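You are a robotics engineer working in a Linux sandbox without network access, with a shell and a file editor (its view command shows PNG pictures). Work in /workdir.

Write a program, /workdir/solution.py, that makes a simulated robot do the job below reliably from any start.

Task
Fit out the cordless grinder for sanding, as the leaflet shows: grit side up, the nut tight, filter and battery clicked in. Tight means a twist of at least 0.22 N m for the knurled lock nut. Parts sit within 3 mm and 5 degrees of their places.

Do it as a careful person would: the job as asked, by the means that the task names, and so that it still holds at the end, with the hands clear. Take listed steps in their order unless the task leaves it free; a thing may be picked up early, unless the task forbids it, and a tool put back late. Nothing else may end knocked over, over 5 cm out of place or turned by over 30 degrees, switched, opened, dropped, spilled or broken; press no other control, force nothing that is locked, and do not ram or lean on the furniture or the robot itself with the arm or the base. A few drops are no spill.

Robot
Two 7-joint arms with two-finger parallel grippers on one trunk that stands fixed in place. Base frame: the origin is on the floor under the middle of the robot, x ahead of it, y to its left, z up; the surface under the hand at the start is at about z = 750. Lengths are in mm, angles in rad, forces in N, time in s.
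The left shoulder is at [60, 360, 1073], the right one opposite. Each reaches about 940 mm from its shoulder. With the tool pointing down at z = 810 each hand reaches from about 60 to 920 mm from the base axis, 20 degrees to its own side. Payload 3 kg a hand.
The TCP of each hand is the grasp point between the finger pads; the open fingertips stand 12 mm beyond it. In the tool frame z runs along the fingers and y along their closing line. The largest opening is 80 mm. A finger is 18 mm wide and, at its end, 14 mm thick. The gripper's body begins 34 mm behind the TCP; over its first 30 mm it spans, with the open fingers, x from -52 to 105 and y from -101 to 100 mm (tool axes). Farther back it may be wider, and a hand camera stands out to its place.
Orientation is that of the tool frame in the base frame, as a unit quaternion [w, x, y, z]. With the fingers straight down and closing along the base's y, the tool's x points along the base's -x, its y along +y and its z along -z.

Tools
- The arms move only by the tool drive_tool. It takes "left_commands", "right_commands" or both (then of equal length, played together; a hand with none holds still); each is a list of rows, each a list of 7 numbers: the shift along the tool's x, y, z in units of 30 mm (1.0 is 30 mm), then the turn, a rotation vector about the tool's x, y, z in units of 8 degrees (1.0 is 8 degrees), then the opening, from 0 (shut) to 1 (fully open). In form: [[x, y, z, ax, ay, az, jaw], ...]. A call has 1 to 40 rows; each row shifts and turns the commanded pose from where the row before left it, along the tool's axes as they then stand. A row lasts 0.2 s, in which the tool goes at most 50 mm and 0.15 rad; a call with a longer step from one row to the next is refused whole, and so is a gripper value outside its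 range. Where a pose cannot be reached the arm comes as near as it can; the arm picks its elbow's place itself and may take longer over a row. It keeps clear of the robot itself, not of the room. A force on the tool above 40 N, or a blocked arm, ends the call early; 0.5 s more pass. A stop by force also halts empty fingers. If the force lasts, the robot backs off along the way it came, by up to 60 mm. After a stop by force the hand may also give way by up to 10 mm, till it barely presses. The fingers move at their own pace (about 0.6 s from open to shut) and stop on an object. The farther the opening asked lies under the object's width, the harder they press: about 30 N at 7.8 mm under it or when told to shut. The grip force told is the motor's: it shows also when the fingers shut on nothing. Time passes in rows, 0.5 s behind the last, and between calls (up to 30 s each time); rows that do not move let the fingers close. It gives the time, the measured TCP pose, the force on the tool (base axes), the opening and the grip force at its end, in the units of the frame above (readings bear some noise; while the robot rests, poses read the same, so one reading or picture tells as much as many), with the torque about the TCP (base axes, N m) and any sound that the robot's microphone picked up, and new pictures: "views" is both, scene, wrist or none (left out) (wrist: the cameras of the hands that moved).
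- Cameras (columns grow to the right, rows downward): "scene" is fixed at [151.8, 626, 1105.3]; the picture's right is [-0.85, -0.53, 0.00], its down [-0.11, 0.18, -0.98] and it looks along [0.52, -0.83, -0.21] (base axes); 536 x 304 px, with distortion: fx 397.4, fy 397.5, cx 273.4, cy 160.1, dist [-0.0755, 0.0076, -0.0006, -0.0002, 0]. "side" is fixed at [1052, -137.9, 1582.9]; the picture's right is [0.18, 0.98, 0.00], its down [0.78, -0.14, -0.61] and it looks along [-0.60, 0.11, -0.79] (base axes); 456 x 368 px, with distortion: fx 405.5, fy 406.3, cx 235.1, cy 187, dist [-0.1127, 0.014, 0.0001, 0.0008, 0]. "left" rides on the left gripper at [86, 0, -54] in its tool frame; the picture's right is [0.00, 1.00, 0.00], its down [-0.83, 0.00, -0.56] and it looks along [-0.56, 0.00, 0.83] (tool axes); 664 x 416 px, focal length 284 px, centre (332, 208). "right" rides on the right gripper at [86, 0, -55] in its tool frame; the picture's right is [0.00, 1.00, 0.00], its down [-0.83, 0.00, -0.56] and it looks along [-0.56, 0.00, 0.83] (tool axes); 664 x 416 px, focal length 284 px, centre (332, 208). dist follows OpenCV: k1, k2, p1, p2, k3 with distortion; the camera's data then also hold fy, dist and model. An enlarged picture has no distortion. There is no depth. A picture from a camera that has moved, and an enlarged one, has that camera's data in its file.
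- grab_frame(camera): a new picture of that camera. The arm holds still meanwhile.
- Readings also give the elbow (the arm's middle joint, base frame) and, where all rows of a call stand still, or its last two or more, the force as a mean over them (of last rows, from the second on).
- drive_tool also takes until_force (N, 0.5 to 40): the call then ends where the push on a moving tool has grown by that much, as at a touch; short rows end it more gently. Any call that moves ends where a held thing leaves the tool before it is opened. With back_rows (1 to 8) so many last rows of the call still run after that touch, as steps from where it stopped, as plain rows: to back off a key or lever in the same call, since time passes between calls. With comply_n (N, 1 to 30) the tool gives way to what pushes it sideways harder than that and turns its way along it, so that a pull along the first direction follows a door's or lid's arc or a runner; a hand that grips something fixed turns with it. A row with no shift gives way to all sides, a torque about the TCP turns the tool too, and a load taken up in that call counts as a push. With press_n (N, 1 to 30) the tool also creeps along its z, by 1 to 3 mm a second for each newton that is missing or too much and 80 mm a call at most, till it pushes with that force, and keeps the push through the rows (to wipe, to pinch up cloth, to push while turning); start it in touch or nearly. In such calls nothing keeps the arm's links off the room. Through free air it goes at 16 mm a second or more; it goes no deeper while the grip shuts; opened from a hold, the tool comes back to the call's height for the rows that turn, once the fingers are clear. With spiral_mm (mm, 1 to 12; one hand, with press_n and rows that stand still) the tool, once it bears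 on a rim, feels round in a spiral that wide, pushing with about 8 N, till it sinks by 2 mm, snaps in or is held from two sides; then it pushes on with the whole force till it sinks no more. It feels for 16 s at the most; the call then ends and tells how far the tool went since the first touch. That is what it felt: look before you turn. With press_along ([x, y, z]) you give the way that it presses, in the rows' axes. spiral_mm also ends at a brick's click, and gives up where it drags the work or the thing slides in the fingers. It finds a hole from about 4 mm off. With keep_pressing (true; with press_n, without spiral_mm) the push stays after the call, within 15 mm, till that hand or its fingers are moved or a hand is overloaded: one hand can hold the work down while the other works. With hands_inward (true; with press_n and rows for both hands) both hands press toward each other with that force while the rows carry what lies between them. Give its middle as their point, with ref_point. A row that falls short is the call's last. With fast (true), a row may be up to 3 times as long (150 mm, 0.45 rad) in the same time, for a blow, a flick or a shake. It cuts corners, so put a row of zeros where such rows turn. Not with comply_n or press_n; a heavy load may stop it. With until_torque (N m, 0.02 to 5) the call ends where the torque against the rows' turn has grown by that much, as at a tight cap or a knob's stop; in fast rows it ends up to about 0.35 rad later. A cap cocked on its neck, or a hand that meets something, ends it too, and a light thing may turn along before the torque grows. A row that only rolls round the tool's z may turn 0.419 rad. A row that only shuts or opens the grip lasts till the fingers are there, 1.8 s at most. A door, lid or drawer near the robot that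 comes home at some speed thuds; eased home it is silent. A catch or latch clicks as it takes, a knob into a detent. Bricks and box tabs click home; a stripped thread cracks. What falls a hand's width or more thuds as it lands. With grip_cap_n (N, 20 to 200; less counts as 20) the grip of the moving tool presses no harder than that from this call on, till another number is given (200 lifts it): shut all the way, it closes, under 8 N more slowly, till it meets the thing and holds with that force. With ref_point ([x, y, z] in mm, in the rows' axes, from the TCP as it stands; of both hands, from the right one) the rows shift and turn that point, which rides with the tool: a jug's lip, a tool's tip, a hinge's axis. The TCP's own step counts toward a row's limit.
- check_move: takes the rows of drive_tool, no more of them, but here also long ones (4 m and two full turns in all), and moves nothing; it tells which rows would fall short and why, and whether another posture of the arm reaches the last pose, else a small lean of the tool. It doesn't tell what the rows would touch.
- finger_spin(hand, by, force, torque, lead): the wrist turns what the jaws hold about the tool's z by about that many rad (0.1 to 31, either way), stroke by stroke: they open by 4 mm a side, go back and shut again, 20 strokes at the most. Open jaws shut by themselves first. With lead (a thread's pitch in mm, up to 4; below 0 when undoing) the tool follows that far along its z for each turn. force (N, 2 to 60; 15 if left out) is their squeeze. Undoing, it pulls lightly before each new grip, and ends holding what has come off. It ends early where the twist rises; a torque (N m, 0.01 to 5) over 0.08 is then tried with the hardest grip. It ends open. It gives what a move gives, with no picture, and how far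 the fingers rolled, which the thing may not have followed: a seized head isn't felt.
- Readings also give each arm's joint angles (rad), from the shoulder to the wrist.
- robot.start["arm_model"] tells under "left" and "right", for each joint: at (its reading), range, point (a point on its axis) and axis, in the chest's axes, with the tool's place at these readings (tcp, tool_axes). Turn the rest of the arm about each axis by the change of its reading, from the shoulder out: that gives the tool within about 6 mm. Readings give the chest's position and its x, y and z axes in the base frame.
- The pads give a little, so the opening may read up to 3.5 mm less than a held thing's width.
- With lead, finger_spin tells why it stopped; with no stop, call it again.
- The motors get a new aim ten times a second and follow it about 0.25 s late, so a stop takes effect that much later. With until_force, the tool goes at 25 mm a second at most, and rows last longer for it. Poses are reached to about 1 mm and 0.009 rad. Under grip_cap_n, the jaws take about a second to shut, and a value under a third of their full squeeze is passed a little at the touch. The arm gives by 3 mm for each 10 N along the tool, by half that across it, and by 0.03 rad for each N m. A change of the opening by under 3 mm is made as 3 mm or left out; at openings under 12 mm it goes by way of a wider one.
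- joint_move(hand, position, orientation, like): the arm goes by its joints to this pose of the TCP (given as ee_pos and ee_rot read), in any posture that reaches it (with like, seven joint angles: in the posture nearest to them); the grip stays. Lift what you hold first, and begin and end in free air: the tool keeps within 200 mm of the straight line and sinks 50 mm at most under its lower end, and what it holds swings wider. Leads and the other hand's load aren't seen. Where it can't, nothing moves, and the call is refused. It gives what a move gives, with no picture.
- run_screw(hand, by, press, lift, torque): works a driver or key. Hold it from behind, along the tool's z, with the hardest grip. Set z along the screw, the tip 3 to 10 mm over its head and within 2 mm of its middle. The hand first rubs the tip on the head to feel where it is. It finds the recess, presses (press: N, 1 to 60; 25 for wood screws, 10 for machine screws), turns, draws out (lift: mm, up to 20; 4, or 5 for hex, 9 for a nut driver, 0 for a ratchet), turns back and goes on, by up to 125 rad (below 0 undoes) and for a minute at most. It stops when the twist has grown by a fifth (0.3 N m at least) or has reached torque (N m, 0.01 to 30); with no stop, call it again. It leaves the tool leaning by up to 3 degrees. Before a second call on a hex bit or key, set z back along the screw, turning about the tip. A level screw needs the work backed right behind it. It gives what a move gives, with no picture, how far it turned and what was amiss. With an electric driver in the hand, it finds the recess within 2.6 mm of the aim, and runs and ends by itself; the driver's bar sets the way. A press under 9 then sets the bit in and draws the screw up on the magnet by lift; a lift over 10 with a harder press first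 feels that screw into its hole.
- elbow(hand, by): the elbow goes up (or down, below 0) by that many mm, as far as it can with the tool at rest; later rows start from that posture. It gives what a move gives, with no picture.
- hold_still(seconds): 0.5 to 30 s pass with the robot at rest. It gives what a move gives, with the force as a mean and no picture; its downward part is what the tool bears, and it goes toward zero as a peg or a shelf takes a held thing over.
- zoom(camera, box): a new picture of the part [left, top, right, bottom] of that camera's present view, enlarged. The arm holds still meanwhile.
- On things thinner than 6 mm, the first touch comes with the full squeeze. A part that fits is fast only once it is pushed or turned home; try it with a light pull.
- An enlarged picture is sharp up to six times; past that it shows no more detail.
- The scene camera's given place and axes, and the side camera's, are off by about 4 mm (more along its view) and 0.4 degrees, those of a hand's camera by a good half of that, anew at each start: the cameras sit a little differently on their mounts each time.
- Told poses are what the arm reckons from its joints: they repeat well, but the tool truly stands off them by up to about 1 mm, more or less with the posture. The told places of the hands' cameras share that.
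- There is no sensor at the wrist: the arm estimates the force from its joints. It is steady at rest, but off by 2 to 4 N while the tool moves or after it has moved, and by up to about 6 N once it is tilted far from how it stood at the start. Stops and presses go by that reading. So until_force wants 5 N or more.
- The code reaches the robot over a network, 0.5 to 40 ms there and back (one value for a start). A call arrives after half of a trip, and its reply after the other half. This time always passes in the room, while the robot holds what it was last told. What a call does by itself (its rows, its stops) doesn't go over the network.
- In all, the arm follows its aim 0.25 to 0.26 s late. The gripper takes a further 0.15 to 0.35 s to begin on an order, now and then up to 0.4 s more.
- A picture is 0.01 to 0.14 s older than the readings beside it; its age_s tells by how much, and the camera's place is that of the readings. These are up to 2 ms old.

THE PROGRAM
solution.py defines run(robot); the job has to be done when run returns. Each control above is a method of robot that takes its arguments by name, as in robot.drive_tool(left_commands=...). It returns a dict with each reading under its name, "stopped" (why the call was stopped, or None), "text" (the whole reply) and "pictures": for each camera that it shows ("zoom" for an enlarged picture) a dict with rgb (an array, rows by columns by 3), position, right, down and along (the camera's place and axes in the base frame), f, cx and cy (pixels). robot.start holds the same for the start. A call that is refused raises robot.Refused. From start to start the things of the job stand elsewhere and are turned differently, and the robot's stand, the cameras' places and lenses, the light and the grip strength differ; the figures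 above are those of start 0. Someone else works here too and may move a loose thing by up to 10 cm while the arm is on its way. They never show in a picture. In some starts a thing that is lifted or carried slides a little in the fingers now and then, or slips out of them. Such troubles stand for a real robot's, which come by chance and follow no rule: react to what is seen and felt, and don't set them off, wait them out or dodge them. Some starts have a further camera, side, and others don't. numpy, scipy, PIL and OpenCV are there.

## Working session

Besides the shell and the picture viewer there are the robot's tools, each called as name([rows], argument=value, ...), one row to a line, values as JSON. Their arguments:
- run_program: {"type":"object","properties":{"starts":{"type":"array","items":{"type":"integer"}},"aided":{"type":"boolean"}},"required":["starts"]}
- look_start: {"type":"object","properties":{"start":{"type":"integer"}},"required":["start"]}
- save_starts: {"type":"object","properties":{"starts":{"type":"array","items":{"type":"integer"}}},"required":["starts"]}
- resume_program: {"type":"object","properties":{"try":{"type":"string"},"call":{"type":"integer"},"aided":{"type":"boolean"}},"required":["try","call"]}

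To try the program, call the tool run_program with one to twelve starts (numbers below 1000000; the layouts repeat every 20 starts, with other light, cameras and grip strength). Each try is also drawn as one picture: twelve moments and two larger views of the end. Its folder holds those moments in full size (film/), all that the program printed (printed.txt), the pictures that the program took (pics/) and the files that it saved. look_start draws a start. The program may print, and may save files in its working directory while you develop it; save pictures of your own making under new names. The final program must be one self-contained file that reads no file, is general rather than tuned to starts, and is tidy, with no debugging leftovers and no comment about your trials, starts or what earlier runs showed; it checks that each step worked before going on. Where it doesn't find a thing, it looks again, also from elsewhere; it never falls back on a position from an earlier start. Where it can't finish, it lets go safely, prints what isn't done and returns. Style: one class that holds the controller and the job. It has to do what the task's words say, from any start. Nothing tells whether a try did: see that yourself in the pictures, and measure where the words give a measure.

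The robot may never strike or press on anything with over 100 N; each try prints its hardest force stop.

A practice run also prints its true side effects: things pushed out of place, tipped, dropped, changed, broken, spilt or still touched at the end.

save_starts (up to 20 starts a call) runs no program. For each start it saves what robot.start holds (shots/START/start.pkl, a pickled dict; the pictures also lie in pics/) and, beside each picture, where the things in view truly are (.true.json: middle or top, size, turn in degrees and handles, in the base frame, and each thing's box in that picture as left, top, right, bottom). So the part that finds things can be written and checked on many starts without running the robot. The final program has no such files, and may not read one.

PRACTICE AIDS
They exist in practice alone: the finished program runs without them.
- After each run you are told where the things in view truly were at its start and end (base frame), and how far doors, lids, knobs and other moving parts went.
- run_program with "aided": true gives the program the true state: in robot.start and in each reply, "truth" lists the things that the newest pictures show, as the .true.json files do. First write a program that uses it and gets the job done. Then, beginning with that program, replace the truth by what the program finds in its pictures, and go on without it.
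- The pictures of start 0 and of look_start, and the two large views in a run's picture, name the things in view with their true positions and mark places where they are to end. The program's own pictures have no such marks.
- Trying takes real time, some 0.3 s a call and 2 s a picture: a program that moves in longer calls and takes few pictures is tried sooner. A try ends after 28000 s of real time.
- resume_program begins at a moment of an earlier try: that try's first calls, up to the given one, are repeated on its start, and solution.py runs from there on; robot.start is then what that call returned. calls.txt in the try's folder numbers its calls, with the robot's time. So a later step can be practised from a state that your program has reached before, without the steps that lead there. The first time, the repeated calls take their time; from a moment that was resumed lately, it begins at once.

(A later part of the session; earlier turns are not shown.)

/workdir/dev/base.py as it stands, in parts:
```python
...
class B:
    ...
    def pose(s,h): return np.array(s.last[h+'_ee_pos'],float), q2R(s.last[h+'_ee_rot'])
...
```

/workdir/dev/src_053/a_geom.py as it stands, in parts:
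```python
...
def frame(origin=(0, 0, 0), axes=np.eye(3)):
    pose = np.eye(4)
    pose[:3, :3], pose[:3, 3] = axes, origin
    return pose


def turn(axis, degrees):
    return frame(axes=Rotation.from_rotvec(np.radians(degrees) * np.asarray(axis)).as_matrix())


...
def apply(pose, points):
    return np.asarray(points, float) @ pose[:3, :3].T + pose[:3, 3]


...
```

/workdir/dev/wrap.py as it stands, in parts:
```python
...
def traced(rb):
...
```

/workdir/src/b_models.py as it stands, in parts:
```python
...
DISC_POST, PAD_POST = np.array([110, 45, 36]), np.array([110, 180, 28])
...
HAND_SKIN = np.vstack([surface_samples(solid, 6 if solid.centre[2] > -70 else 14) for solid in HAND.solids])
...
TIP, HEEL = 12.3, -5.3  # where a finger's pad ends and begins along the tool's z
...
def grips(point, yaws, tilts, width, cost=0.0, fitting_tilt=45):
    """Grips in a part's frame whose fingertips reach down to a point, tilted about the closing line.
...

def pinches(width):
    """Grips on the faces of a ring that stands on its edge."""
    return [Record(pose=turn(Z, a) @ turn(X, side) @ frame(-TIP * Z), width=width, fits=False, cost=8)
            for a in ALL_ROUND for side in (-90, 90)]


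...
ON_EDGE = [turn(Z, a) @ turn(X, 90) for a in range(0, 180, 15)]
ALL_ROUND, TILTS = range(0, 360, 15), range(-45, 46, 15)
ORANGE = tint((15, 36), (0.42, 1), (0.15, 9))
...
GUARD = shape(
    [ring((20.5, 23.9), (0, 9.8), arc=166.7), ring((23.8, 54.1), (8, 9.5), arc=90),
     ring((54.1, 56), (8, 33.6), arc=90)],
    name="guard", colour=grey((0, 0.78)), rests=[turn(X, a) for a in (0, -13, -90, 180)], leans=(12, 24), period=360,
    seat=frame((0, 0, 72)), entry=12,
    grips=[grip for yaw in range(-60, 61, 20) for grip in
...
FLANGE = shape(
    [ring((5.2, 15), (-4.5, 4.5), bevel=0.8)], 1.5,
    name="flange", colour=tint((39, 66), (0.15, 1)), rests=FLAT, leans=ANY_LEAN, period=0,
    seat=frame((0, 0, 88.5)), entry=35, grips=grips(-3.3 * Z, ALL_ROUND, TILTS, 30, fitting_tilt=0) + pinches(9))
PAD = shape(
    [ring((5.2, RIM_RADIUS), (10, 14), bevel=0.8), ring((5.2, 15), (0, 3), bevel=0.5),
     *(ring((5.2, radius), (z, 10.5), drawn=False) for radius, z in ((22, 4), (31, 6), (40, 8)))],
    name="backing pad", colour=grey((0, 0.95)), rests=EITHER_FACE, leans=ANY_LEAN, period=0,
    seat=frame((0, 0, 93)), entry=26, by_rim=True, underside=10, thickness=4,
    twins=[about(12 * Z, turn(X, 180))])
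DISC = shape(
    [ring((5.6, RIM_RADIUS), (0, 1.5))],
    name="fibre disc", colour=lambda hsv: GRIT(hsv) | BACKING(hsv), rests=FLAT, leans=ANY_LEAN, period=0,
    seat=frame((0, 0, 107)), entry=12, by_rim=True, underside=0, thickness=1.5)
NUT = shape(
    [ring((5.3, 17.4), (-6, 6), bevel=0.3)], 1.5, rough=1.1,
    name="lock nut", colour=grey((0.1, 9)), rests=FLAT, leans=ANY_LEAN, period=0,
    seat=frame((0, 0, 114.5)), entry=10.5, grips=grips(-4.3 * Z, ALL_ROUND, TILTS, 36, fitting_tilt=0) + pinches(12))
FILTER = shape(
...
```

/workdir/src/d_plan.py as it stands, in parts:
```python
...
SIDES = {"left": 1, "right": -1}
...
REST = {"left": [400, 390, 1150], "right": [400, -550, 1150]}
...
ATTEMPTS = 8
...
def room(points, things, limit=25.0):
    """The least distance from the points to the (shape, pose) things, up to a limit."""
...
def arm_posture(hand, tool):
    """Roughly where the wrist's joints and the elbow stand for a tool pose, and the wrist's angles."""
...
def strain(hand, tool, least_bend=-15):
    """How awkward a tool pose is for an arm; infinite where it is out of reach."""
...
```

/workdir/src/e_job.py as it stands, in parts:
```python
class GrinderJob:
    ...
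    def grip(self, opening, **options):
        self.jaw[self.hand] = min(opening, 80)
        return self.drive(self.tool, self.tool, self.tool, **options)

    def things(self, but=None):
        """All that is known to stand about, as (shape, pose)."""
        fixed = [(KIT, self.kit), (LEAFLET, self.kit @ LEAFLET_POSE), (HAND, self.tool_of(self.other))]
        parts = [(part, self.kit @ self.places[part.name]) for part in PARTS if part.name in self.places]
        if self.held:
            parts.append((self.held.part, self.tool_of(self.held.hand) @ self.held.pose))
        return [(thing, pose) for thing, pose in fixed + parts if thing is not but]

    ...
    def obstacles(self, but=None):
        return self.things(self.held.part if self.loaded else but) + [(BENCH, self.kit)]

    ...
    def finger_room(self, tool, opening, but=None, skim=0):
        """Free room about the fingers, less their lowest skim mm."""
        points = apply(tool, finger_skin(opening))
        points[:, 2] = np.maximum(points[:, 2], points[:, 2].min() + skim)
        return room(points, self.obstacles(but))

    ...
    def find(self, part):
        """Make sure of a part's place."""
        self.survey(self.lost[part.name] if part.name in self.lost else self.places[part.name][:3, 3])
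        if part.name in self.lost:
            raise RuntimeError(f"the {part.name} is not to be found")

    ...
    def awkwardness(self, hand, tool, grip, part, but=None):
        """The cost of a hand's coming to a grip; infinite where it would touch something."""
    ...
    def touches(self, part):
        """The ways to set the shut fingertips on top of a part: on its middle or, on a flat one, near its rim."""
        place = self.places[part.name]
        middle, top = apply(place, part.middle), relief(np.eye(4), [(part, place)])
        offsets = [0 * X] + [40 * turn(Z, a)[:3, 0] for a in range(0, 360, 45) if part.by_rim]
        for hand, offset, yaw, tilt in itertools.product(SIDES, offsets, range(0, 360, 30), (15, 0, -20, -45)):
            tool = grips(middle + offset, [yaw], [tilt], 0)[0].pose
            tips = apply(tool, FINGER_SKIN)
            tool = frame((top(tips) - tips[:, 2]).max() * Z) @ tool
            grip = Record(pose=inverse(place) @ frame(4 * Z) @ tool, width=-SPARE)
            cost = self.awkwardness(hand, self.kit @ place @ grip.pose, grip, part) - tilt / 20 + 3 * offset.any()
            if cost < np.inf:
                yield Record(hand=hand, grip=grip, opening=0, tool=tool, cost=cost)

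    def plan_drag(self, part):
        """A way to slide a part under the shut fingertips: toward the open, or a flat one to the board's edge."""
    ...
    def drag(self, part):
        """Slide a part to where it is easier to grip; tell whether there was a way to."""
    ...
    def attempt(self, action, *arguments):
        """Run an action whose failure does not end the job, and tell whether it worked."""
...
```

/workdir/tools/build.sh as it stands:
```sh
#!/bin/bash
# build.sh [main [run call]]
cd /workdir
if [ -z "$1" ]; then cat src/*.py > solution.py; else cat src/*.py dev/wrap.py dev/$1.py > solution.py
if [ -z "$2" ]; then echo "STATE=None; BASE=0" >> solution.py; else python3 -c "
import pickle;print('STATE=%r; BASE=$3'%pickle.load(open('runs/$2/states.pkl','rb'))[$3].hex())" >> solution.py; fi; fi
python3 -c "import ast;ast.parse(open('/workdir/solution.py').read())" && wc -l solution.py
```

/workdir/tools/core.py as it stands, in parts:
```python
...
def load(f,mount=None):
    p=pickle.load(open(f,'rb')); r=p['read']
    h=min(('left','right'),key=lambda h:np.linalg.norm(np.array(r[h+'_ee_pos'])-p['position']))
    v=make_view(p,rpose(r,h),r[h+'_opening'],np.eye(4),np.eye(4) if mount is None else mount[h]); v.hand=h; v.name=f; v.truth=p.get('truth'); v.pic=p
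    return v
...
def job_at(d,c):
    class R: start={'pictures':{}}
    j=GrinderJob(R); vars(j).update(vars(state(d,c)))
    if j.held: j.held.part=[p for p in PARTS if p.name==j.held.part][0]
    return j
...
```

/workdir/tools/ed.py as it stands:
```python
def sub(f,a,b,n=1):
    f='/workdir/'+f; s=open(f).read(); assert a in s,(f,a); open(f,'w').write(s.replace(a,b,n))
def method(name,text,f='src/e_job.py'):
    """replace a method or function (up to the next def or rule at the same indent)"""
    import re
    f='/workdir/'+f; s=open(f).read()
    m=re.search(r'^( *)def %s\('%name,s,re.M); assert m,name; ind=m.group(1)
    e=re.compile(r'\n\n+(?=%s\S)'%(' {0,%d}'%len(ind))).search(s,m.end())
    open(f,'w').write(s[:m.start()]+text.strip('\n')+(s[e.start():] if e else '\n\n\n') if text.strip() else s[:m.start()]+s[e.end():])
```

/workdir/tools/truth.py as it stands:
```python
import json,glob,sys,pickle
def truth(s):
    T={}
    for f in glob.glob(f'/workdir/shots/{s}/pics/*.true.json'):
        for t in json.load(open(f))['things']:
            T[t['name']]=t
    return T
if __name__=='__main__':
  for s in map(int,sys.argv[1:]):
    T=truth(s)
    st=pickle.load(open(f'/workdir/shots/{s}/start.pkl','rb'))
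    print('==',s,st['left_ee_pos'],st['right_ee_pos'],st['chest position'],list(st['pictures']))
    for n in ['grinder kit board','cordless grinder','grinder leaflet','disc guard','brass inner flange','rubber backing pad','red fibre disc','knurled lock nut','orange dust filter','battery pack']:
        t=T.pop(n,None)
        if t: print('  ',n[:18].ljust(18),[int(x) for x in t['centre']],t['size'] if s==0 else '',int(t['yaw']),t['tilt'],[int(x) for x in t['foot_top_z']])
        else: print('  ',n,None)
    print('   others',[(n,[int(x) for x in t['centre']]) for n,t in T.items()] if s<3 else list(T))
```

View /tmp/m.png

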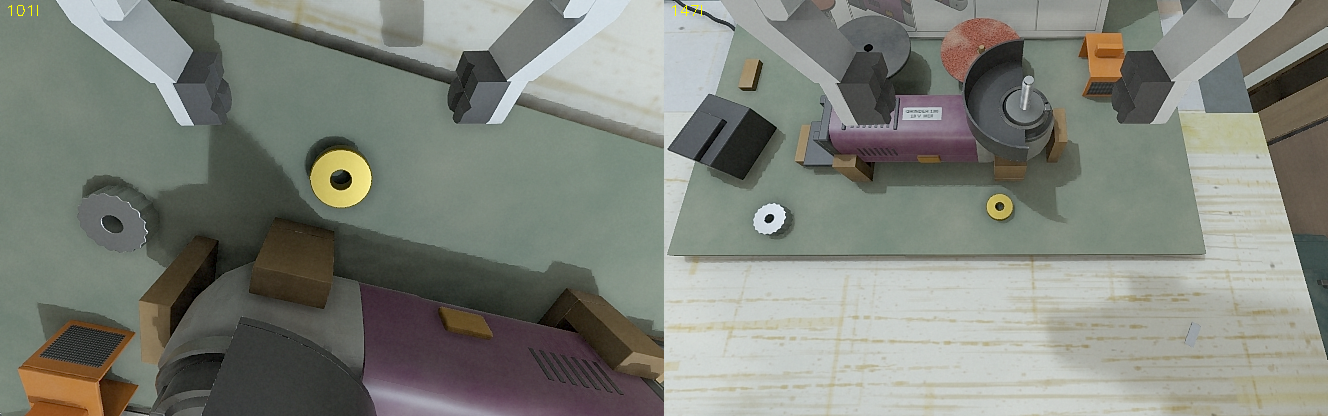

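```bash
cd /workdir && cat > /tmp/u.py <<'E'
exec(open('/workdir/tools/core.py').read())
j=job_at('/workdir/runs/060_start18',148)
part=FLANGE
pl=j.places[part.name]
print(j.hand, j.mishaps, j.held)
for hand in SIDES:
  for g in part.grips:
    tool=j.kit@pl@g.pose
    if abs(tool[1,1])<0.99 or tool[2,2]>-0.42: continue
    print(hand,tool[:3,2].round(2),tool[:3,0].round(2),round(strain(hand,tool),1),[ (getattr(t,'name',len(t.solids)),round(float(room(apply(tool,HAND_SKIN),[(t,p)])),1)) for t,p in j.obstacles() if room(apply(tool,HAND_SKIN),[(t,p)])<25], 'links',round(room(arm_posture(hand,tool).links,j.obstacles(),85)-60,1), 'f',round(j.finger_room(tool,44,part,6),1),round(j.finger_room(tool,44,part),1), j.awkwardness(hand,tool,g,part))
E
python3 /tmp/u.py
```

```text
left [] None
left [ 0.69  0.04 -0.73] [-0.73 -0.03 -0.69] inf [('guard', 16.8), (5, -2.2)] links 25 f 5.9 -0.1 inf
left [ 0.47  0.03 -0.88] [-0.88 -0.04 -0.48] 2.3 [('guard', -0.4)] links 25 f 6.0 0.0 inf
left [ 0.23  0.02 -0.97] [-0.97 -0.04 -0.23] 0.2 [(28, 8.2), ('guard', -0.7)] links 25 f 6.1 0.1 inf
left [-0.03  0.01 -1.  ] [-1.   -0.05  0.03] 0.2 [(28, -6.5), ('guard', -0.9)] links 25 f 5.7 -0.3 inf
left [-0.29 -0.   -0.96] [-0.96 -0.05  0.29] 0.1 [(28, -16.1), ('guard', -1.2)] links 25 f 5.8 -0.2 inf
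left [-0.52 -0.02 -0.85] [-0.85 -0.05  0.52] 0.1 [(28, -25.9), ('guard', -1.5)] links 22.2 f 5.1 -0.1 inf
left [-0.73 -0.03 -0.69] [-0.69 -0.04  0.73] 2.1 [(28, -20.4), ('guard', -1.1)] links -2.5 f 4.1 -0.1 inf
left [-0.73 -0.03 -0.69] [ 0.69  0.04 -0.73] 2.7 [(28, -21.1), ('guard', -1.0), ('fibre disc', 17.8), (5, -8.4)] links -2.5 f 4.1 -0.1 inf
left [-0.52 -0.02 -0.85] [ 0.85  0.05 -0.52] 0.8 [(28, -21.5), ('guard', -1.5), ('fibre disc', 9.2), (5, 20.5)] links 22.2 f 5.1 -0.1 inf
left [-0.29 -0.   -0.96] [ 0.96  0.05 -0.29] 0.8 [(28, -23.2), ('guard', -1.5), ('fibre disc', 21.5)] links 25 f 5.8 -0.2 inf
left [-0.03  0.01 -1.  ] [ 1.    0.05 -0.03] 0.7 [(28, -13.1), ('guard', -0.7)] links 25 f 5.7 -0.3 inf
left [ 0.23  0.02 -0.97] [0.97 0.04 0.23] 0.7 [(28, -3.4), ('guard', -0.7)] links 25 f 6.1 0.1 inf
left [ 0.47  0.03 -0.88] [0.88 0.04 0.48] 1.3 [(28, 13.1), ('guard', -0.8)] links 25 f 6.0 0.0 inf
left [ 0.69  0.04 -0.73] [0.73 0.03 0.69] 0.3 [(28, 21.5), ('guard', -0.4)] links 25 f 5.9 -0.1 inf
right [ 0.69  0.04 -0.73] [-0.73 -0.03 -0.69] inf [('guard', 16.8), (5, -2.2)] links 25 f 5.9 -0.1 inf
right [ 0.47  0.03 -0.88] [-0.88 -0.04 -0.48] 1.0 [('guard', -0.4)] links 25 f 6.0 0.0 inf
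right [ 0.23  0.02 -0.97] [-0.97 -0.04 -0.23] 0.2 [(28, 8.2), ('guard', -0.7)] links 25 f 6.1 0.1 inf
right [-0.03  0.01 -1.  ] [-1.   -0.05  0.03] 0.2 [(28, -6.5), ('guard', -0.9)] links 25 f 5.7 -0.3 inf
right [-0.29 -0.   -0.96] [-0.96 -0.05  0.29] 0.1 [(28, -16.1), ('guard', -1.2)] links 25 f 5.8 -0.2 inf
right [-0.52 -0.02 -0.85] [-0.85 -0.05  0.52] 1.5 [(28, -25.9), ('guard', -1.5)] links 22.2 f 5.1 -0.1 inf
right [-0.73 -0.03 -0.69] [-0.69 -0.04  0.73] inf [(28, -20.4), ('guard', -1.1)] links -2.5 f 4.1 -0.1 inf
right [-0.73 -0.03 -0.69] [ 0.69  0.04 -0.73] inf [(28, -21.1), ('guard', -1.0), ('fibre disc', 17.8), (5, -8.4)] links -2.5 f 4.1 -0.1 inf
right [-0.52 -0.02 -0.85] [ 0.85  0.05 -0.52] 2.2 [(28, -21.5), ('guard', -1.5), ('fibre disc', 9.2), (5, 20.5)] links 22.2 f 5.1 -0.1 inf
right [-0.29 -0.   -0.96] [ 0.96  0.05 -0.29] 0.8 [(28, -23.2), ('guard', -1.5), ('fibre disc', 21.5)] links 25 f 5.8 -0.2 inf
right [-0.03  0.01 -1.  ] [ 1.    0.05 -0.03] 0.7 [(28, -13.1), ('guard', -0.7)] links 25 f 5.7 -0.3 inf
right [ 0.23  0.02 -0.97] [0.97 0.04 0.23] 0.7 [(28, -3.4), ('guard', -0.7)] links 25 f 6.1 0.1 inf
right [ 0.47  0.03 -0.88] [0.88 0.04 0.48] 0.9 [(28, 13.1), ('guard', -0.8)] links 25 f 6.0 0.0 inf
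right [ 0.69  0.04 -0.73] [0.73 0.03 0.69] 0.4 [(28, 21.5), ('guard', -0.4)] links 25 f 5.9 -0.1 inf
```

```bash
cd /workdir && cat > tools/cover.py <<'E'
# cover.py part kitx kity [mode]
exec(open('/workdir/tools/core.py').read())
j=job_at('/workdir/runs/060_start18',148)
part={'f':FLANGE,'n':NUT}[sys.argv[1]]
j.kit=frame((float(sys.argv[2]),float(sys.argv[3]),768))
for h in SIDES: j.reading[h+'_ee_pos']=REST[h]; j.reading[h+'_ee_rot']=[0,0,1,0]
j.places={GUARD.name:GUARD.seat,PAD.name:frame(PAD_POST),DISC.name:frame(DISC_POST)}
if part is NUT: j.places.update({p.name:p.seat for p in (FLANGE,PAD,DISC)})
if len(sys.argv)>4: part.grips=grips((-3.3 if part is FLANGE else -4.3)*Z,ALL_ROUND,eval(sys.argv[4]),part.grips[0].width,fitting_tilt=0)
h=-part.skin[:,2].min(); r=part.skin[:,0].max()
t=time.time()
xs=range(-100,101,10)
print('     ',''.join('%d'%(abs(x)//10%10) for x in xs))
for y in range(-90,200,15):
    row=''
    for x in xs:
        pl=frame((x,y,h)); j.places[part.name]=pl
        if room(apply(j.kit@frame(0.5*Z)@pl,part.skin),j.things(but=part))<0: row+=' '; continue
        picks=sorted(((g.cost+strain(hd,j.kit@pl@g.pose),hd,i) for hd in SIDES for i,g in enumerate(part.grips) if g.pose[2,2]<-0.42))
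        ok=None
        for c,hd,i in picks:
            if c==np.inf: break
            g=part.grips[i]; tool=j.kit@pl@g.pose
            if j.awkwardness(hd,tool,g,part)<np.inf: ok=g; break
        if ok: row+='.' if ok.fits else 'o'
        else: row+='d' if j.plan_drag(part) else 'X'
    print('%5d'%y,row,flush=True)
print(time.time()-t)
E
(timeout 560 python3 tools/cover.py f 655 20 > /tmp/c1.txt &  timeout 560 python3 tools/cover.py f 655 20 "np.arange(-60,61,7.5)" > /tmp/c2.txt; wait); paste /tmp/c1.txt /tmp/c2.txt
```

```text
      098765432101234567890	      098765432101234567890
  -90 .....................	  -90 ....................o
  -75 ......ooooooooo......	  -75 ......ooooooooo.....o
  -60 ....ooooo   ooooo...o	  -60 ....ooooo   ooooo..oo
  -45 ...oooo       Xoooo.d	  -45 ...oooo       Xoooo.o
  -30 ..ooooX       XXooodX	  -30 ..ooooX       XXooodX
  -15 .oooXX  XXXXX  XXXXXX	  -15 .ooooX  XXXXX  XXXXXX
    0 oooXX    XXX    XXXXX	    0 ooooX    XXX    XXXXX
   15 oooXX    XXX    XXXXX	   15 ooooX    XXX    XXXXX
   30 oooXX    XXX    XXX  	   30 ooooX    XXX    XXX  
   45 .oooXXXXXXXXXXXXXXX  	   45 .oooXXXXXXXXXXXXXXX  
   60 .ooooXXXXXXXXXXXXXX  	   60 .ooooXXXXXXXXXXXXXX  
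   75 ..ooooXXXXXXXXXXXXXXX	   75 ..ooooXXXXXXXXXXXXXXX
   90 ..oooooXXXXXXXXXXXXXX	   90 ..oooooXXXXXXXXXXXXXX
  105 ..oooooXXXXXXXXXXXXXX	  105 ..oooooXXXXXXXXXXXXXX
  120 ..oooooXXXXXXXXXXXXXX	  120 ..oooooXXXXXXXXXXXXXX
  135 ..ooooXXXXXXXXXXXXXXX	  135 ..ooooXXXXXXXXXXXXXXX
  150 ..oooXXXXXXXXXXXXXXXX	  150 ..oooXXXXXXXXXXXXXXXX
  165 ..ooo    XXX    XXX  	  165 ..ooo    XXX    XXX  
  180 ..ooo    XXX    XXX  	  180 ..ooo    XXX    XXX  
  195 ..ooo    XXX    XXX  	  195 ..ooo    XXX    XXX  
124.11556768417358	213.54481291770935
```

```bash
cd /workdir && cat tools/lg.sh; cat tools/slips.py | head -30; for d in runs/0[3-6]*; do [ -f $d/log.txt ] && awk -v d=$(basename $d) '/slipped out/{s=1} s&&/search (flange|lock nut) view -> </{print d,$0; s=0}' $d/log.txt; done | sed 's/  */ /g' | cut -c1-120 | head -80
```

```text
#!/bin/bash
# lg.sh run [from-pattern]
sed -e 's/\([^] ]\)  */\1 /g; s/\[ /[/g; s/ \]/]/g; s/ -> $//; s/\]  */] /g' /workdir/runs/$1/log.txt | cut -c1-${W:-210}
import pickle,glob,sys,numpy as np
for d in sorted(sum((glob.glob('/workdir/runs/%s_*'%a) for a in sys.argv[1:]),[])):
    st,log=pickle.load(open(d+'/rec.pkl','rb')); prev=dict(st)
    for c,(n,k,r) in enumerate(log):
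        if isinstance(r,str): continue
        for h in('left','right'):
            if h+'_opening' in r and n=='drive_tool' and h+'_commands' in k and k[h+'_commands'][-1][6]==0 and ('left the tool' in str(r['stopped'])): print(d[-11:],c+1,h,'rows',len(k[h+'_commands']),'z %.0f->%.0f'%(prev[h+'_ee_pos'][2]-768,r[h+'_ee_pos'][2]-768),'o',prev[h+'_opening'],r[h+'_opening'],r.get('heard'),str(r['stopped'])[:70])
        if 'thud' in str(r.get('heard')): print(d[-11:],c+1,n,'thud')
        prev.update(r)
031_start10 [216] search lock nut view -> <[ -49.6 -130.9 6.2] [-0. -0. -1.9]> (6s)
032_start16 [93] search flange view -> <[ -59.1 -124.3 4.4] [-0.2 -0.1 -2.2]> (5s)
032_start22 [81] search flange view -> <[ -83.3 -162.6 4.5] [-0.2 -0. 1.6]> (8s)
032_start22 [101] search flange view -> <[ -83. -162.2 4.4] [-0.2 -0.1 4.5]> (5s)
032_start22 [118] search flange view -> <[ -82.9 -162.8 4.8] [-0. 0.2 -0.5]> (7s)
032_start8 [87] search flange view -> <[-167.3 174.1 -13.3] [-0.1 0.3 -2.2]> (5s)
038_start49 [330] search lock nut view -> <[ -0.6 -159.3 6.2] [-0. 0. -0.]> (24s)
038_start49 [348] search lock nut view -> <[ -5.1 -161.5 6. ] [ 0. -0.2 0. ]> (17s)
040_start64 [265] search lock nut view -> <[ 38.5 -87.5 6.1] [-0. -0.1 0.7]> (12s)
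047_start53 [246] search lock nut view -> <[ -47.6 -145. 6.2] [ 0.1 -0.1 -2. ]> (8s)
047_start53 [263] search lock nut view -> <[ -47.6 -144.2 6.2] [-0. -0.1 -1.9]> (8s)
047_start55 [231] search lock nut view -> <[-91.4 98.8 6.3] [-0.2 -0.2 0.5]> (12s)
047_start56 [79] search flange view -> <[-89.2 -41.3 4.4] [-0.2 -0.1 -4.7]> (8s)
047_start56 [291] search lock nut view -> <[-96.9 215. 6.9] [ 0.7 -1.2 1.3]> (6s)
047_start77 [259] search lock nut view -> <[-90.7 159.6 6.2] [-0.1 -0. -2.1]> (6s)
050_start104 [80] search flange view -> <[-66.4 155.9 4.3] [-0.2 -0.1 0. ]> (12s)
060_start1 [79] search flange view -> <[-156.8 -127.4 -13.3] [-0.2 0.2 -0. ]> (7s)
060_start1 [375] search lock nut view -> <[ 86.9 -47.3 6.3] [ 0.1 -0.1 0. ]> (11s)
060_start18 [96] search flange view -> <[-76.2 24. 4.4] [ 3. -14.7 0.4]> (10s)
060_start18 [117] search lock nut view -> <[-23.4 -84.8 6.1] [-0.1 -0. -0. ]> (48s)
```

```bash
cd /workdir && cat > /tmp/e.py <<'E'
exec(open('/workdir/tools/ed.py').read())
sub('src/b_models.py','''    seat=frame((0, 0, 88.5)), entry=35, grips=grips(-3.3 * Z, ALL_ROUND, TILTS, 30, fitting_tilt=0) + pinches(9))''','''    seat=frame((0, 0, 88.5)), entry=35, grips=ring_grips(30, 9, 3.3))''')
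sub('src/b_models.py','''entry=10.5, grips=grips(-4.3 * Z, ALL_ROUND, TILTS, 36, fitting_tilt=0) + pinches(12))''','''entry=10.5, grips=ring_grips(36, 12, 4.3))''')
sub('src/b_models.py','''def pinches(width):
    """Grips on the faces of a ring that stands on its edge."""
    return [Record(pose=turn(Z, a) @ turn(X, side) @ frame(-TIP * Z), width=width, fits=False, cost=8)
            for a in ALL_ROUND for side in (-90, 90)]
''','''def ring_grips(width, thickness, depth):
    """Grips that reach by depth below the middle of a small ring, and on its faces in case it stands on its edge."""
    return grips(-depth * Z, ALL_ROUND, FINE_TILTS, width, fitting_tilt=0) + [
        Record(pose=turn(Z, a) @ turn(X, side) @ frame(-TIP * Z), width=thickness, fits=False, cost=8)
        for a in ALL_ROUND for side in (-90, 90)]
''')
sub('src/b_models.py','''ALL_ROUND, TILTS = range(0, 360, 15), range(-45, 46, 15)''','''ALL_ROUND, TILTS, FINE_TILTS = range(0, 360, 15), range(-45, 46, 15), np.linspace(-52.5, 52.5, 15)''')
sub('src/e_job.py','''        """The ways to set the shut fingertips on top of a part: on its middle or, on a flat one, near its rim."""''','''        """The ways to set the shut fingertips on top of a part: on its middle or, on a round one, near its rim."""''')
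sub('src/e_job.py','''        offsets = [0 * X] + [40 * turn(Z, a)[:3, 0] for a in range(0, 360, 45) if part.by_rim]
        for hand, offset, yaw, tilt in itertools.product(SIDES, offsets, range(0, 360, 30), (15, 0, -20, -45)):''','''        offsets = [(40 if part.by_rim else 11) * turn(Z, a)[:3, 0] for a in range(0, 360, 45) if not part.period]
        for hand, offset, yaw, tilt in itertools.product(SIDES, [0 * X] + offsets, range(0, 360, 30), FINE_TILTS):''')
sub('src/e_job.py','''            cost = self.awkwardness(hand, self.kit @ place @ grip.pose, grip, part) - tilt / 20 + 3 * offset.any()
            if cost < np.inf:
                yield Record(hand=hand, grip=grip, opening=0, tool=tool, cost=cost)''','''            cost = self.awkwardness(hand, self.kit @ place @ grip.pose, grip, part)
            if cost < np.inf:
                yield Record(hand=hand, grip=grip, opening=0, tool=tool, cost=cost + abs(tilt) / 10 + 3 * offset.any())''')
E
cat tools/ed.py; python3 /tmp/e.py; grep -n "def relief" -A22 src/c_vision.py; sed -i 's/^xs=range(-100,101,10)/xs=range(-100,-39,5)/; s/range(-90,200,15)/range(-60,260,15)/' tools/cover.py
(timeout 570 python3 tools/cover.py f 655 20 > /tmp/c1.txt &  timeout 570 python3 tools/cover.py n 605 -180 > /tmp/c2.txt; wait); paste /tmp/c1.txt /tmp/c2.txt
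```

```text
def sub(f,a,b,n=1):
    f='/workdir/'+f; s=open(f).read(); assert a in s,(f,a); open(f,'w').write(s.replace(a,b,n))
def method(name,text,f='src/e_job.py'):
    """replace a method or function (up to the next def or rule at the same indent)"""
    import re
    f='/workdir/'+f; s=open(f).read()
    m=re.search(r'^( *)def %s\('%name,s,re.M); assert m,name; ind=m.group(1)
    e=re.compile(r'\n\n+(?=%s\S)'%(' {0,%d}'%len(ind))).search(s,m.end())
    open(f,'w').write(s[:m.start()]+text.strip('\n')+(s[e.start():] if e else '\n\n\n') if text.strip() else s[:m.start()]+s[e.end():])
266:def relief(kit, things):
267-    """A function that tells how high the bench and the things on it are at points of the kit's frame."""
268-    def cell(points):
269-        x, y = (np.clip(points[..., i] / 3 + 200.5, 0, 449).astype(int) for i in (0, 1))
270-        return x, y
271-
272-    heights = np.full((450, 450), -18, np.float32)
273-    for thing, pose in things:
274-        if not hasattr(thing, "fine_skin"):
275-            thing.fine_skin = np.vstack([surface_samples(solid, 3) for solid in thing.solids])
276-        points = apply(inverse(kit) @ pose, thing.fine_skin)
277-        np.maximum.at(heights, cell(points), np.float32(points[:, 2]))
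278-    heights = cv2.morphologyEx(heights, cv2.MORPH_CLOSE, np.ones((3, 3)))
279-    return lambda points: heights[cell(points)]
280-
281-
282-def resting_guesses(thing, rests, kit, ground, spot, reach, step):
283-    """The ways in which a part can lie near a spot of the kit's frame: leaning where that lowers it."""
284-    skin = thing.skin[::len(thing.skin) // (900 if thing.by_rim else 300) * 2 + 1]
285-    around = ground(spot + grid(reach + np.ptp(skin, axis=0).max() / 2, 3))
286-    leans = FLAT + [turn(turn(Z, way)[:3, 0], lean) for lean in thing.leans
287-                    for way in range(0, 360, 15 if thing.by_rim else 45 if thing.period else 30)
288-                    if np.ptp(around) > 4 and rests is not ON_EDGE]
      0998877665544	      0998877665544
  -60 ........ooooo	  -60 ...oooooooooo
  -45 ......ooooooo	  -45 ..ooooooooood
  -30 ...oooooooodd	  -30 ooooooooooddd
  -15 ..ooooooodd  	  -15 ooooooood    
    0 ooooooodd    	    0 oooooood     
   15 ooooooodd    	   15 oooooood     
   30 ooooooood    	   30 oooooooo     
   45 .oooooooddddd	   45 .oooooooodd  
   60 ..ooooooooddd	   60 ..ooooooooddd
   75 ...oooooooood	   75 ...oooooooodd
   90 ...oooooooooo	   90 ...oooooooooo
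  105 ....ooooooooo	  105 ....ooooooooo
  120 ....ooooooooo	  120 ....ooooooooo
  135 ....ooooooodd	  135 ....ooooooodd
  150 ....ooooooddd	  150 ....ooooooddd
  165 ....oooooo   	  165 ....ooooo    
  180 ....ooooo    	  180 ....oooo     
  195 ....ooooo    	  195 ....oooo     
  210 ......ooood  	  210 ......oooo   
  225 .......oooodd	  225 ......ooood  
  240 ........o..od	  240 ...........  
  255 .............	  255 ............ 
257.47719740867615	245.05605506896973
```

```bash
cd /workdir && cat dev/m_one.py dev/m_drop.py dev/m_all.py; cat dev/wrap.py; python3 -c "
import pickle;print(sorted(pickle.load(open('runs/060_start18/states.pkl','rb')))[-40:])"
```

```text
def main(rb):
    j=traced(rb); part=[p for p in PARTS if p.name not in j.fitted][0]
    step=dict(zip([p.name for p in PARTS],(j.fit_guard, j.slide_on, j.lay_on, j.lay_on, j.screw_on, j.click_in, j.click_in)))[part.name]
    global ATTEMPTS; ATTEMPTS=5
    j.recover(part.by_rim)
    if not j.held: j.find(part)
    j.attempt(j.install,part,step)
def main(rb):
    j=traced(rb); part=j.held.part
    global ATTEMPTS; ATTEMPTS=4
    j.let_go(); j.lose(part)
    j.attempt(j.install,part,j.lay_on)
def main(rb):
    traced(rb).run()


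# ======== dev only
import pickle as _pk, time as _time, traceback as _tb, zlib as _z
np.set_printoptions(precision=2, suppress=True, linewidth=170)
class Rec:
    def __init__(s,robot): s.r=robot; s.start=robot.start; s.Refused=robot.Refused; s.log=[]; s.truth={}; s.note(robot.start); s.t0=_time.time(); s.tcall=0; s.out=[]; s.states={}; s.job=None
    def note(s,r):
        for t in r.get('truth') or []: s.truth[t['name']]=t
    def __getattr__(s,n):
        def f(**k):
            t=_time.time()
            try: r=getattr(s.r,n)(**k)
            except s.Refused as e: s.log.append((n,k,str(e))); s.say('REFUSED',n,str(e)[:200]); raise
            s.tcall+=_time.time()-t
            s.log.append((n,k,r)); s.note(r)
            return r
        return f
    def say(s,*a): s.out.append('[%d] '%(len(s.log)+BASE)+' '.join(str(x) for x in a))
    def save(s):
        if 'replay' in vars(s.r): print('\n'.join(s.out)); return
        def slim(r):
            if isinstance(r,str): return r
            r=dict(r); r['pictures']={c:{k:v for k,v in p.items() if k!='rgb'} for c,p in (r.get('pictures') or {}).items()}; return r
        _pk.dump((slim(s.start),[(n,k,slim(r)) for n,k,r in s.log]),open('rec.pkl','wb'))
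        if s.job: snap(s,s.job); _pk.dump(s.states,open('states.pkl','wb'))
        s.say('real %.0f s, in calls %.0f'%(_time.time()-s.t0,s.tcall))
        open('log.txt','w').write('\n'.join(s.out)+'\n')
TN={'guard':'disc guard','flange':'brass inner flange','backing pad':'rubber backing pad','fibre disc':'red fibre disc','lock nut':'knurled lock nut','filter':'orange dust filter','battery':'battery pack'}
def cmp(rb,part,f):
    t=rb.truth.get(TN[part.name])
    if f is None: return 'None'
    c=apply(f.pose,part.middle); fw=-f.pose[:3,1]
    return '%s merit %.2f at %s yaw %.1f tilt %.1f'%(part.name,f.merit,c,np.degrees(np.arctan2(fw[1],fw[0])),angle(f.pose[:3,2],Z))+(' | err %s true yaw %s tilt %s'%(c-t['centre'],t['yaw'],t['tilt']) if t else '')
def run(robot):
    rb=Rec(robot)
    try: main(rb)
    except Exception: print(_tb.format_exc()[-100:]); rb.say('TRACE',[(f.name,f.lineno) for f in _tb.extract_tb(__import__('sys').exc_info()[2]) if f.name!='g'],_tb.format_exc().splitlines()[-1])
    finally: rb.save()
def short(v):
    if isinstance(v,np.ndarray) and v.shape==(4,4): return '<%s %s>'%(v[:3,3].round(1),rotvec(v).round(1))
    if hasattr(v,'name') and hasattr(v,'solids'): return v.name
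    if hasattr(v,'rgb'): return 'view'
    if callable(v): return ''
    if hasattr(v,'roll'): return '{%s %s d%d w%.0f r%d %s}'%(v.hand,short(v.grip.pose),v.depth,v.grip.width,v.roll,short(v.target))
    if isinstance(v,Record): return '{'+' '.join('%s=%s'%(k,short(x)) for k,x in vars(v).items())+'}'
    if isinstance(v,(list,tuple)): return '['+','.join(short(x) for x in v[:4])+']'
    if isinstance(v,float): return '%.2f'%v
    return str(v)
QUIET='touches attempt call tool_of rows drive go grip things obstacles body_room finger_room room_at in_reach routes picture awkwardness choose_grip spare_places carrying held_place use park off_post off_rest nudge height_over leads_on plan_watch follow_route mishap effort shows ways_to_lie loose_parts neighbours is_on_post levelled take_stock'.split()
def snap(rb,j):
    d={k:v for k,v in vars(j).items() if k!='robot' and not callable(v)}
    d['reading']={k:v for k,v in j.reading.items() if k.startswith(('left','right'))}
    if j.held: d['held']=Record(**{**vars(j.held),'part':j.held.part.name})
    rb.states[len(rb.log)+BASE]=_z.compress(_pk.dumps(d))
def traced(rb):
    rb.start={'pictures':{},**rb.start}; j=GrinderJob(rb); depth=[0]; rb.job=j
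    if STATE:
        d=_pk.loads(_z.decompress(bytes.fromhex(STATE))); vars(j).update(d); j.reading.update(rb.start); rb.start=dict(j.reading)
        j.lost.update({p.name:apply(inverse(j.kit),j.tool[:3,3]) for p in PARTS if p.name not in j.places and p.name not in j.lost and not (j.held and j.held.part==p.name)})
        if j.held: j.held.part=[p for p in PARTS if p.name==j.held.part][0]; j.hand=j.held.hand
    def wrap(n,f):
        def g(*a,**k):
            t=_time.time(); i=len(rb.out); rb.say(' '*depth[0]+n,*map(short,a)); depth[0]+=1; k0=j.kit; c0=len(rb.log)
            try: r=f(*a,**k)
            except RuntimeError as e: rb.out[i]+=' !! '+str(e).split('; the comm')[0][-50:]; raise
            finally: depth[0]-=1
            x=''
            if n in('sight_kit','sight_spindle'): p=apply(inverse(k0)@j.tool,30*Z); x='moved %s kit %s s%.2f n%d'%(apply(j.kit,p)-apply(k0,p),short(j.kit),FIT[0].support,FIT[0].count)
            if n=='sight_held': x='in hand %s at %s m%.2f'%(short(j.held.pose),short(j.held_place()),LAST[0].merit)
            if n=='settle': x='%d calls, at %s'%(len(rb.log)-c0,short(j.held_place()))
            if n=='travel': x='%d calls room %.0f j %s'%(len(rb.log)-c0,j.room_at(a[0]),np.round(j.reading[j.hand+'_joint angles'],1))
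            if n in('search','inspect'): x=short(j.places.get(a[0].name))
            if n=='sight': x='%s %s m%.2f n%d'%(r,short(j.places[a[0].name]),BEST[0].merit,BEST[0].count)
            elif r is not None and not x: x=short(r)
            rb.out[i]+=' -> '+x+(' (%.0fs)'%(_time.time()-t) if _time.time()-t>4 else '')
            return r
        return g
    for n,f in vars(GrinderJob).items():
        if callable(f) and n[0]!='_' and n not in QUIET: setattr(j,n,wrap(n,getattr(j,n)))
    c=j.call
    def call(control,**k):
        snap(rb,j); r=c(control,**k); h=j.hand
        if control in('grab_frame','zoom'): return r
        if control=='check_move':
            if 'fall short' in r['text']: rb.say(' '*depth[0]+'CHECK',r['text'][:230].replace('\n',' ').replace('(1 is at the shoulder)','').replace('another posture of the arm reaches the last pose','AP').replace('hand would fall short',''))
            return r
        o={a:b for a,b in k.items() if 'commands' not in a}; F=np.array(r[h+'_force'])
        extra={a:b for a,b in r.items() if not a.startswith(('left','right','chest')) and not a.startswith('stopped') and a not in('clock','text','pictures','truth','stops so far')}
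        if o or r['stopped'] or extra or np.abs(F).max()>6 or abs(r[h+'_opening']-OP.get(h,0))>.5:
            rb.say(' '*depth[0]+'*',control if control!='drive_tool' else h,o or '',apply(inverse(j.kit if j.kit is not None else np.eye(4)),j.tool[:3,3]).round(1),'F',F,'o',r[h+'_opening'],extra or '',(r['stopped'] or '').replace('the force on the tool changed by as much as was asked','TOUCH').split('; the commanded')[0])
        OP[h]=r[h+'_opening']
        return r
    j.call=call
    return j
LAST=[None]; OP={}; FIT=[None]
_fit=fit
def fit(*a,**k):
    FIT[0]=_fit(*a,**k); return FIT[0]
_rate=rate
def rate(*a):
    LAST[0]=_rate(*a); return LAST[0]
BEST=[None]
def _keep(f):
    def g(*a,**k):
        BEST[0]=f(*a,**k); return BEST[0]
    return g
best_pose=_keep(best_pose); polish=_keep(polish)
LEN={'guard':450,'flange':300,'backing pad':520,'fibre disc':480,'lock nut':280,'filter':380,'battery':220}
def chaos(rb,j,odds,seed=0):
    """practice: let parts fall on the way"""
    rng=np.random.default_rng([seed,int(np.sum(rb.start['pictures']['scene']['rgb'])) if rb.start.get('pictures',{}).get('scene') else 0])
    left={n:rng.uniform(0,LEN[n]) for n in odds if rng.random()<odds[n]}; on=[0]; tr,dr=j.travel,j.drive
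    def travel(g):
        on[0]=1
        try: tr(g)
        finally: on[0]=0
    def drive(*poses,**k):
        n=j.held.part.name if j.loaded and on[0] else None
        if n in left:
            way=[j.tool]+subdivide([j.tool,*poses],20,7)
            for i in range(1,len(way)):
                left[n]-=gap(way[i-1],way[i])[0]
                if left[n]<0:
                    del left[n]; dr(*way[1:i+1],**k); rb.say('DROP',n,short(j.held_place()))
                    snap(rb,j); rb.drive_tool(**{j.hand+'_commands':[[0]*6+[1]]*8})
                    if n=='guard': return j.drive(frame(40*Z)@j.tool)
                    return j.grip(0)
        return dr(*poses,**k)
    j.travel,j.drive=travel,drive
    return left
[116, 117, 118, 119, 120, 121, 122, 123, 124, 125, 126, 127, 128, 129, 130, 131, 132, 133, 134, 135, 136, 137, 138, 139, 140, 141, 142, 143, 144, 145, 146, 147, 148, 149, 150, 151, 152, 153, 154, 155]
```

```bash
cd /workdir && cat > dev/m_push.py <<'E'
def main(rb):
    j=traced(rb); part=FLANGE
    global ATTEMPTS; ATTEMPTS=5
    j.find(part)
    here=j.places[part.name]; goal=np.array([-61,12,here[2,3]])
    j.places[part.name]=frame(goal,here[:3,:3]); t=min(j.touches(part),key=lambda t:t.cost); j.places[part.name]=here
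    t.shift=goal-here[:3,3]
    pd=j.plan_drag; j.plan_drag=lambda p:t
    j.drag(part); j.plan_drag=pd
    j.attempt(j.install,part,j.slide_on)
E
tools/build.sh m_one 060_start18 149
```

```text
2022 solution.py
```

resume_program(try="060_start18", call=149)

```text
start 18: the program ran to its end; ended at 312 s after 51 calls; force stops 0; side effects: none; picture: runs/061_start18/film.png
truly, at the start (base frame, mm): disc guard middle [760.0, 347.0, 785.0], turned -90.0 degrees; brass inner flange middle [510.0, 68.0, 754.0], turned -55.0 degrees; rubber backing pad middle [765.0, 200.0, 803.0], turned -90.0 degrees; red fibre disc middle [765.0, 65.0, 805.0], turned -90.0 degrees; knurled lock nut middle [632.0, -64.0, 774.0], turned -170.0 degrees; orange dust filter middle [760.0, -85.0, 793.0], turned -90.0 degrees; battery pack middle [658.0, 362.0, 792.0], turned 166.0 degrees; cordless grinder middle [654.0, 129.0, 833.0], turned -90.0 degrees; used sanding disc middle [585.0, 605.0, 851.0], turned -90.0 degrees; grinder pad middle [585.0, 605.0, 844.0], turned to 0.0 degrees (shut 0.0, open 360.0); grinder kit board middle [770.0, 115.0, 785.0], turned -90.0 degrees; laminate chip middle [770.0, -200.0, 751.0], turned 50.0 degrees
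truly, at the end (base frame, mm): disc guard middle [655.0, 39.0, 857.0], turned -90.0 degrees; brass inner flange middle [656.0, 20.0, 856.0], turned -67.0 degrees; rubber backing pad middle [765.0, 200.0, 803.0], turned -90.0 degrees; red fibre disc middle [765.0, 65.0, 805.0], turned -90.0 degrees; knurled lock nut middle [564.0, 299.0, 774.0], turned -106.0 degrees; orange dust filter middle [760.0, -85.0, 793.0], turned -90.0 degrees; battery pack middle [658.0, 362.0, 792.0], turned 168.0 degrees; cordless grinder middle [654.0, 130.0, 833.0], turned -90.0 degrees; grinder kit board middle [770.0, 115.0, 785.0], turned -90.0 degrees; grinder leaflet middle [916.0, 115.0, 901.0], turned -90.0 degrees; laminate chip middle [770.0, -200.0, 751.0], turned 50.0 degrees; laminate chip middle [440.0, -165.0, 751.0], turned -30.0 degrees; used sanding disc middle [585.0, 605.0, 851.0], turned -90.0 degrees; grinder pad middle [585.0, 605.0, 844.0], turned to 0.0 degrees (shut 0.0, open 360.0); glue spreader middle [625.0, 755.0, 1021.0], turned -65.0 degrees
truly, parts that move: grinder pad turns from 0 (shut) to 360 (open) degrees: 0 at the start, 0 to 0 on the way, 0 at the end
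```

```bash
cd /workdir && W=190 tools/lg.sh 061_start18 | head -32; tools/build.sh m_push 060_start18 149
```

```text
[149] recover False
[149] find flange
[149] survey [-76.92 24.55 3.53]
[149] look_at [-76.92 24.55 0.] -> view
[149] travel <[555. 44. 1007.] [-0. -161. -0.]> -> 2 calls room 25 j [0.1 0.4 0.5 1.7 0. 1.3 0.6]
[151] * left [-99.2 23.3 238.8] F [-1.4 0.9 1.] o 79.9 
[151] sight_kit -> moved [0.02 0.09 -0.01] kit <[654.7 19.3 768.3] [-0.3 -0. -0.1]> s0.87 n704
[152] sight lock nut -> True <[-91.4 277.5 7.] [-1.6 -0.1 60.]> m0.90 n149
[153] sight filter -> True <[106.9 -106.3 -2.2] [-0.3 -0.2 0.3]> m0.87 n204
[154] install flange -> (67s)
[154] is_fitted flange -> False
[154] slide_on flange -> (67s)
[154] fetch flange -> <[0. 0. 88.5] [0. 0. 0.]> (39s)
[154] approach flange
[154] plan_fitting flange
[154] make_room flange -> (26s)
[154] move_aside flange -> True (26s)
[154] approach flange -> {hand=right grip={pose=<[-4.3 1.1 11.2] [154.4 -20.3 76.2]> width=30 cost=5.25 fits=False} opening=44 target=<[-92. 100. 4.5] [0. 0. 0.]>} (13s)
[154] plan_move flange None -> {hand=right grip={pose=<[-4.3 1.1 11.2] [154.4 -20.3 76.2]> width=30 cost=5.25 fits=False} opening=44 target=<[-92. 100. 4.5] [0. 0. 0.]>}
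[154] travel <[400. 390. 1150.] [0. 180. 0.]> -> 2 calls room 25 j [-0.2 -0.7 0.1 2.5 0.1 1.3 -0.1]
[156] travel <[539.8 52.2 811.4] [157.2 -17.1 74.7]> -> 2 calls room 25 j [0.6 0.6 0.3 2. -1.7 0.9 -0.7]
[158] * right [-115.2 31.4 42.9] F [1.5 -1.1 -1.2] o 79.9 
[158] sight_kit -> moved [-0.49 0.62 -1.1] kit <[654.3 20.4 767.1] [-0. -0. 0.1]> s0.84 n193
[159] sight flange -> True <[-77.1 24.3 3.3] [0.8 1.4 2.8]> m0.96 n103
[161] * right [-115. 30.6 44.1] F [1.7 -1. -0.9] o 44.0 
[162] * right {'until_force': 9} [-81.4 25.3 15.1] F [2.1 -0.4 -0.2] o 44.0 
[162] take flange {hand=right grip={pose=<[-4.3 1.1 11.2] [154.4 -20.3 76.2]> width=30 cost=5.25 fits=False} opening=44 target=<[-92. 100. 4.5] [0. 0. 0.]>} -> (5s)
[163] * right [-81.7 25.9 15.3] F [1.1 -0.7 -0.6] o 28.4 
[164] * right {'until_force': 15} [-81.5 26.1 40.1] F [2.3 -0.7 -1.] o 28.4 
[164] sight_held -> in hand <[-5.4 0. 10.9] [-154.6 20.1 -75.8]> at <[-76.5 25.1 29.1] [0.7 1. 2.9]> m0.92
[165] set_down <[-92. 100. 4.5] [0. 0. 0.]> -> (9s)
[165] travel <[557. 121.7 822.4] [154.6 -20. 75.9]> -> 2 calls room 25 j [0.7 0.8 0.3 1.7 -1.6 1. -0.9]
2025 solution.py
```

resume_program(try="060_start18", call=149)

```text
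start 18: the program ran to its end; ended at 410 s after 107 calls; force stops 0; side effects: none; picture: runs/062_start18/film.png
truly, at the start (base frame, mm): disc guard middle [760.0, 347.0, 785.0], turned -90.0 degrees; brass inner flange middle [510.0, 68.0, 754.0], turned -55.0 degrees; rubber backing pad middle [765.0, 200.0, 803.0], turned -90.0 degrees; red fibre disc middle [765.0, 65.0, 805.0], turned -90.0 degrees; knurled lock nut middle [632.0, -64.0, 774.0], turned -170.0 degrees; orange dust filter middle [760.0, -85.0, 793.0], turned -90.0 degrees; battery pack middle [658.0, 362.0, 792.0], turned 166.0 degrees; cordless grinder middle [654.0, 129.0, 833.0], turned -90.0 degrees; used sanding disc middle [585.0, 605.0, 851.0], turned -90.0 degrees; grinder pad middle [585.0, 605.0, 844.0], turned to 0.0 degrees (shut 0.0, open 360.0); grinder kit board middle [770.0, 115.0, 785.0], turned -90.0 degrees; laminate chip middle [770.0, -200.0, 751.0], turned 50.0 degrees
truly, at the end (base frame, mm): disc guard middle [655.0, 39.0, 857.0], turned -90.0 degrees; brass inner flange middle [655.0, 21.0, 856.0], turned -66.0 degrees; rubber backing pad middle [765.0, 200.0, 803.0], turned -90.0 degrees; red fibre disc middle [765.0, 65.0, 805.0], turned -90.0 degrees; knurled lock nut middle [564.0, 299.0, 774.0], turned -106.0 degrees; orange dust filter middle [760.0, -85.0, 793.0], turned -90.0 degrees; battery pack middle [658.0, 362.0, 792.0], turned 168.0 degrees; cordless grinder middle [654.0, 130.0, 832.0], turned -90.0 degrees; grinder kit board middle [770.0, 115.0, 785.0], turned -90.0 degrees; grinder leaflet middle [916.0, 115.0, 901.0], turned -90.0 degrees; laminate chip middle [770.0, -200.0, 751.0], turned 50.0 degrees; laminate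 chip middle [440.0, -165.0, 751.0], turned -30.0 degrees; used sanding disc middle [585.0, 605.0, 851.0], turned -90.0 degrees
truly, parts that move: grinder pad turns from 0 (shut) to 360 (open) degrees: 0 at the start, 0 to 0 on the way, 0 at the end
Fitting the flange: the flange slipped out of the fingers.
```

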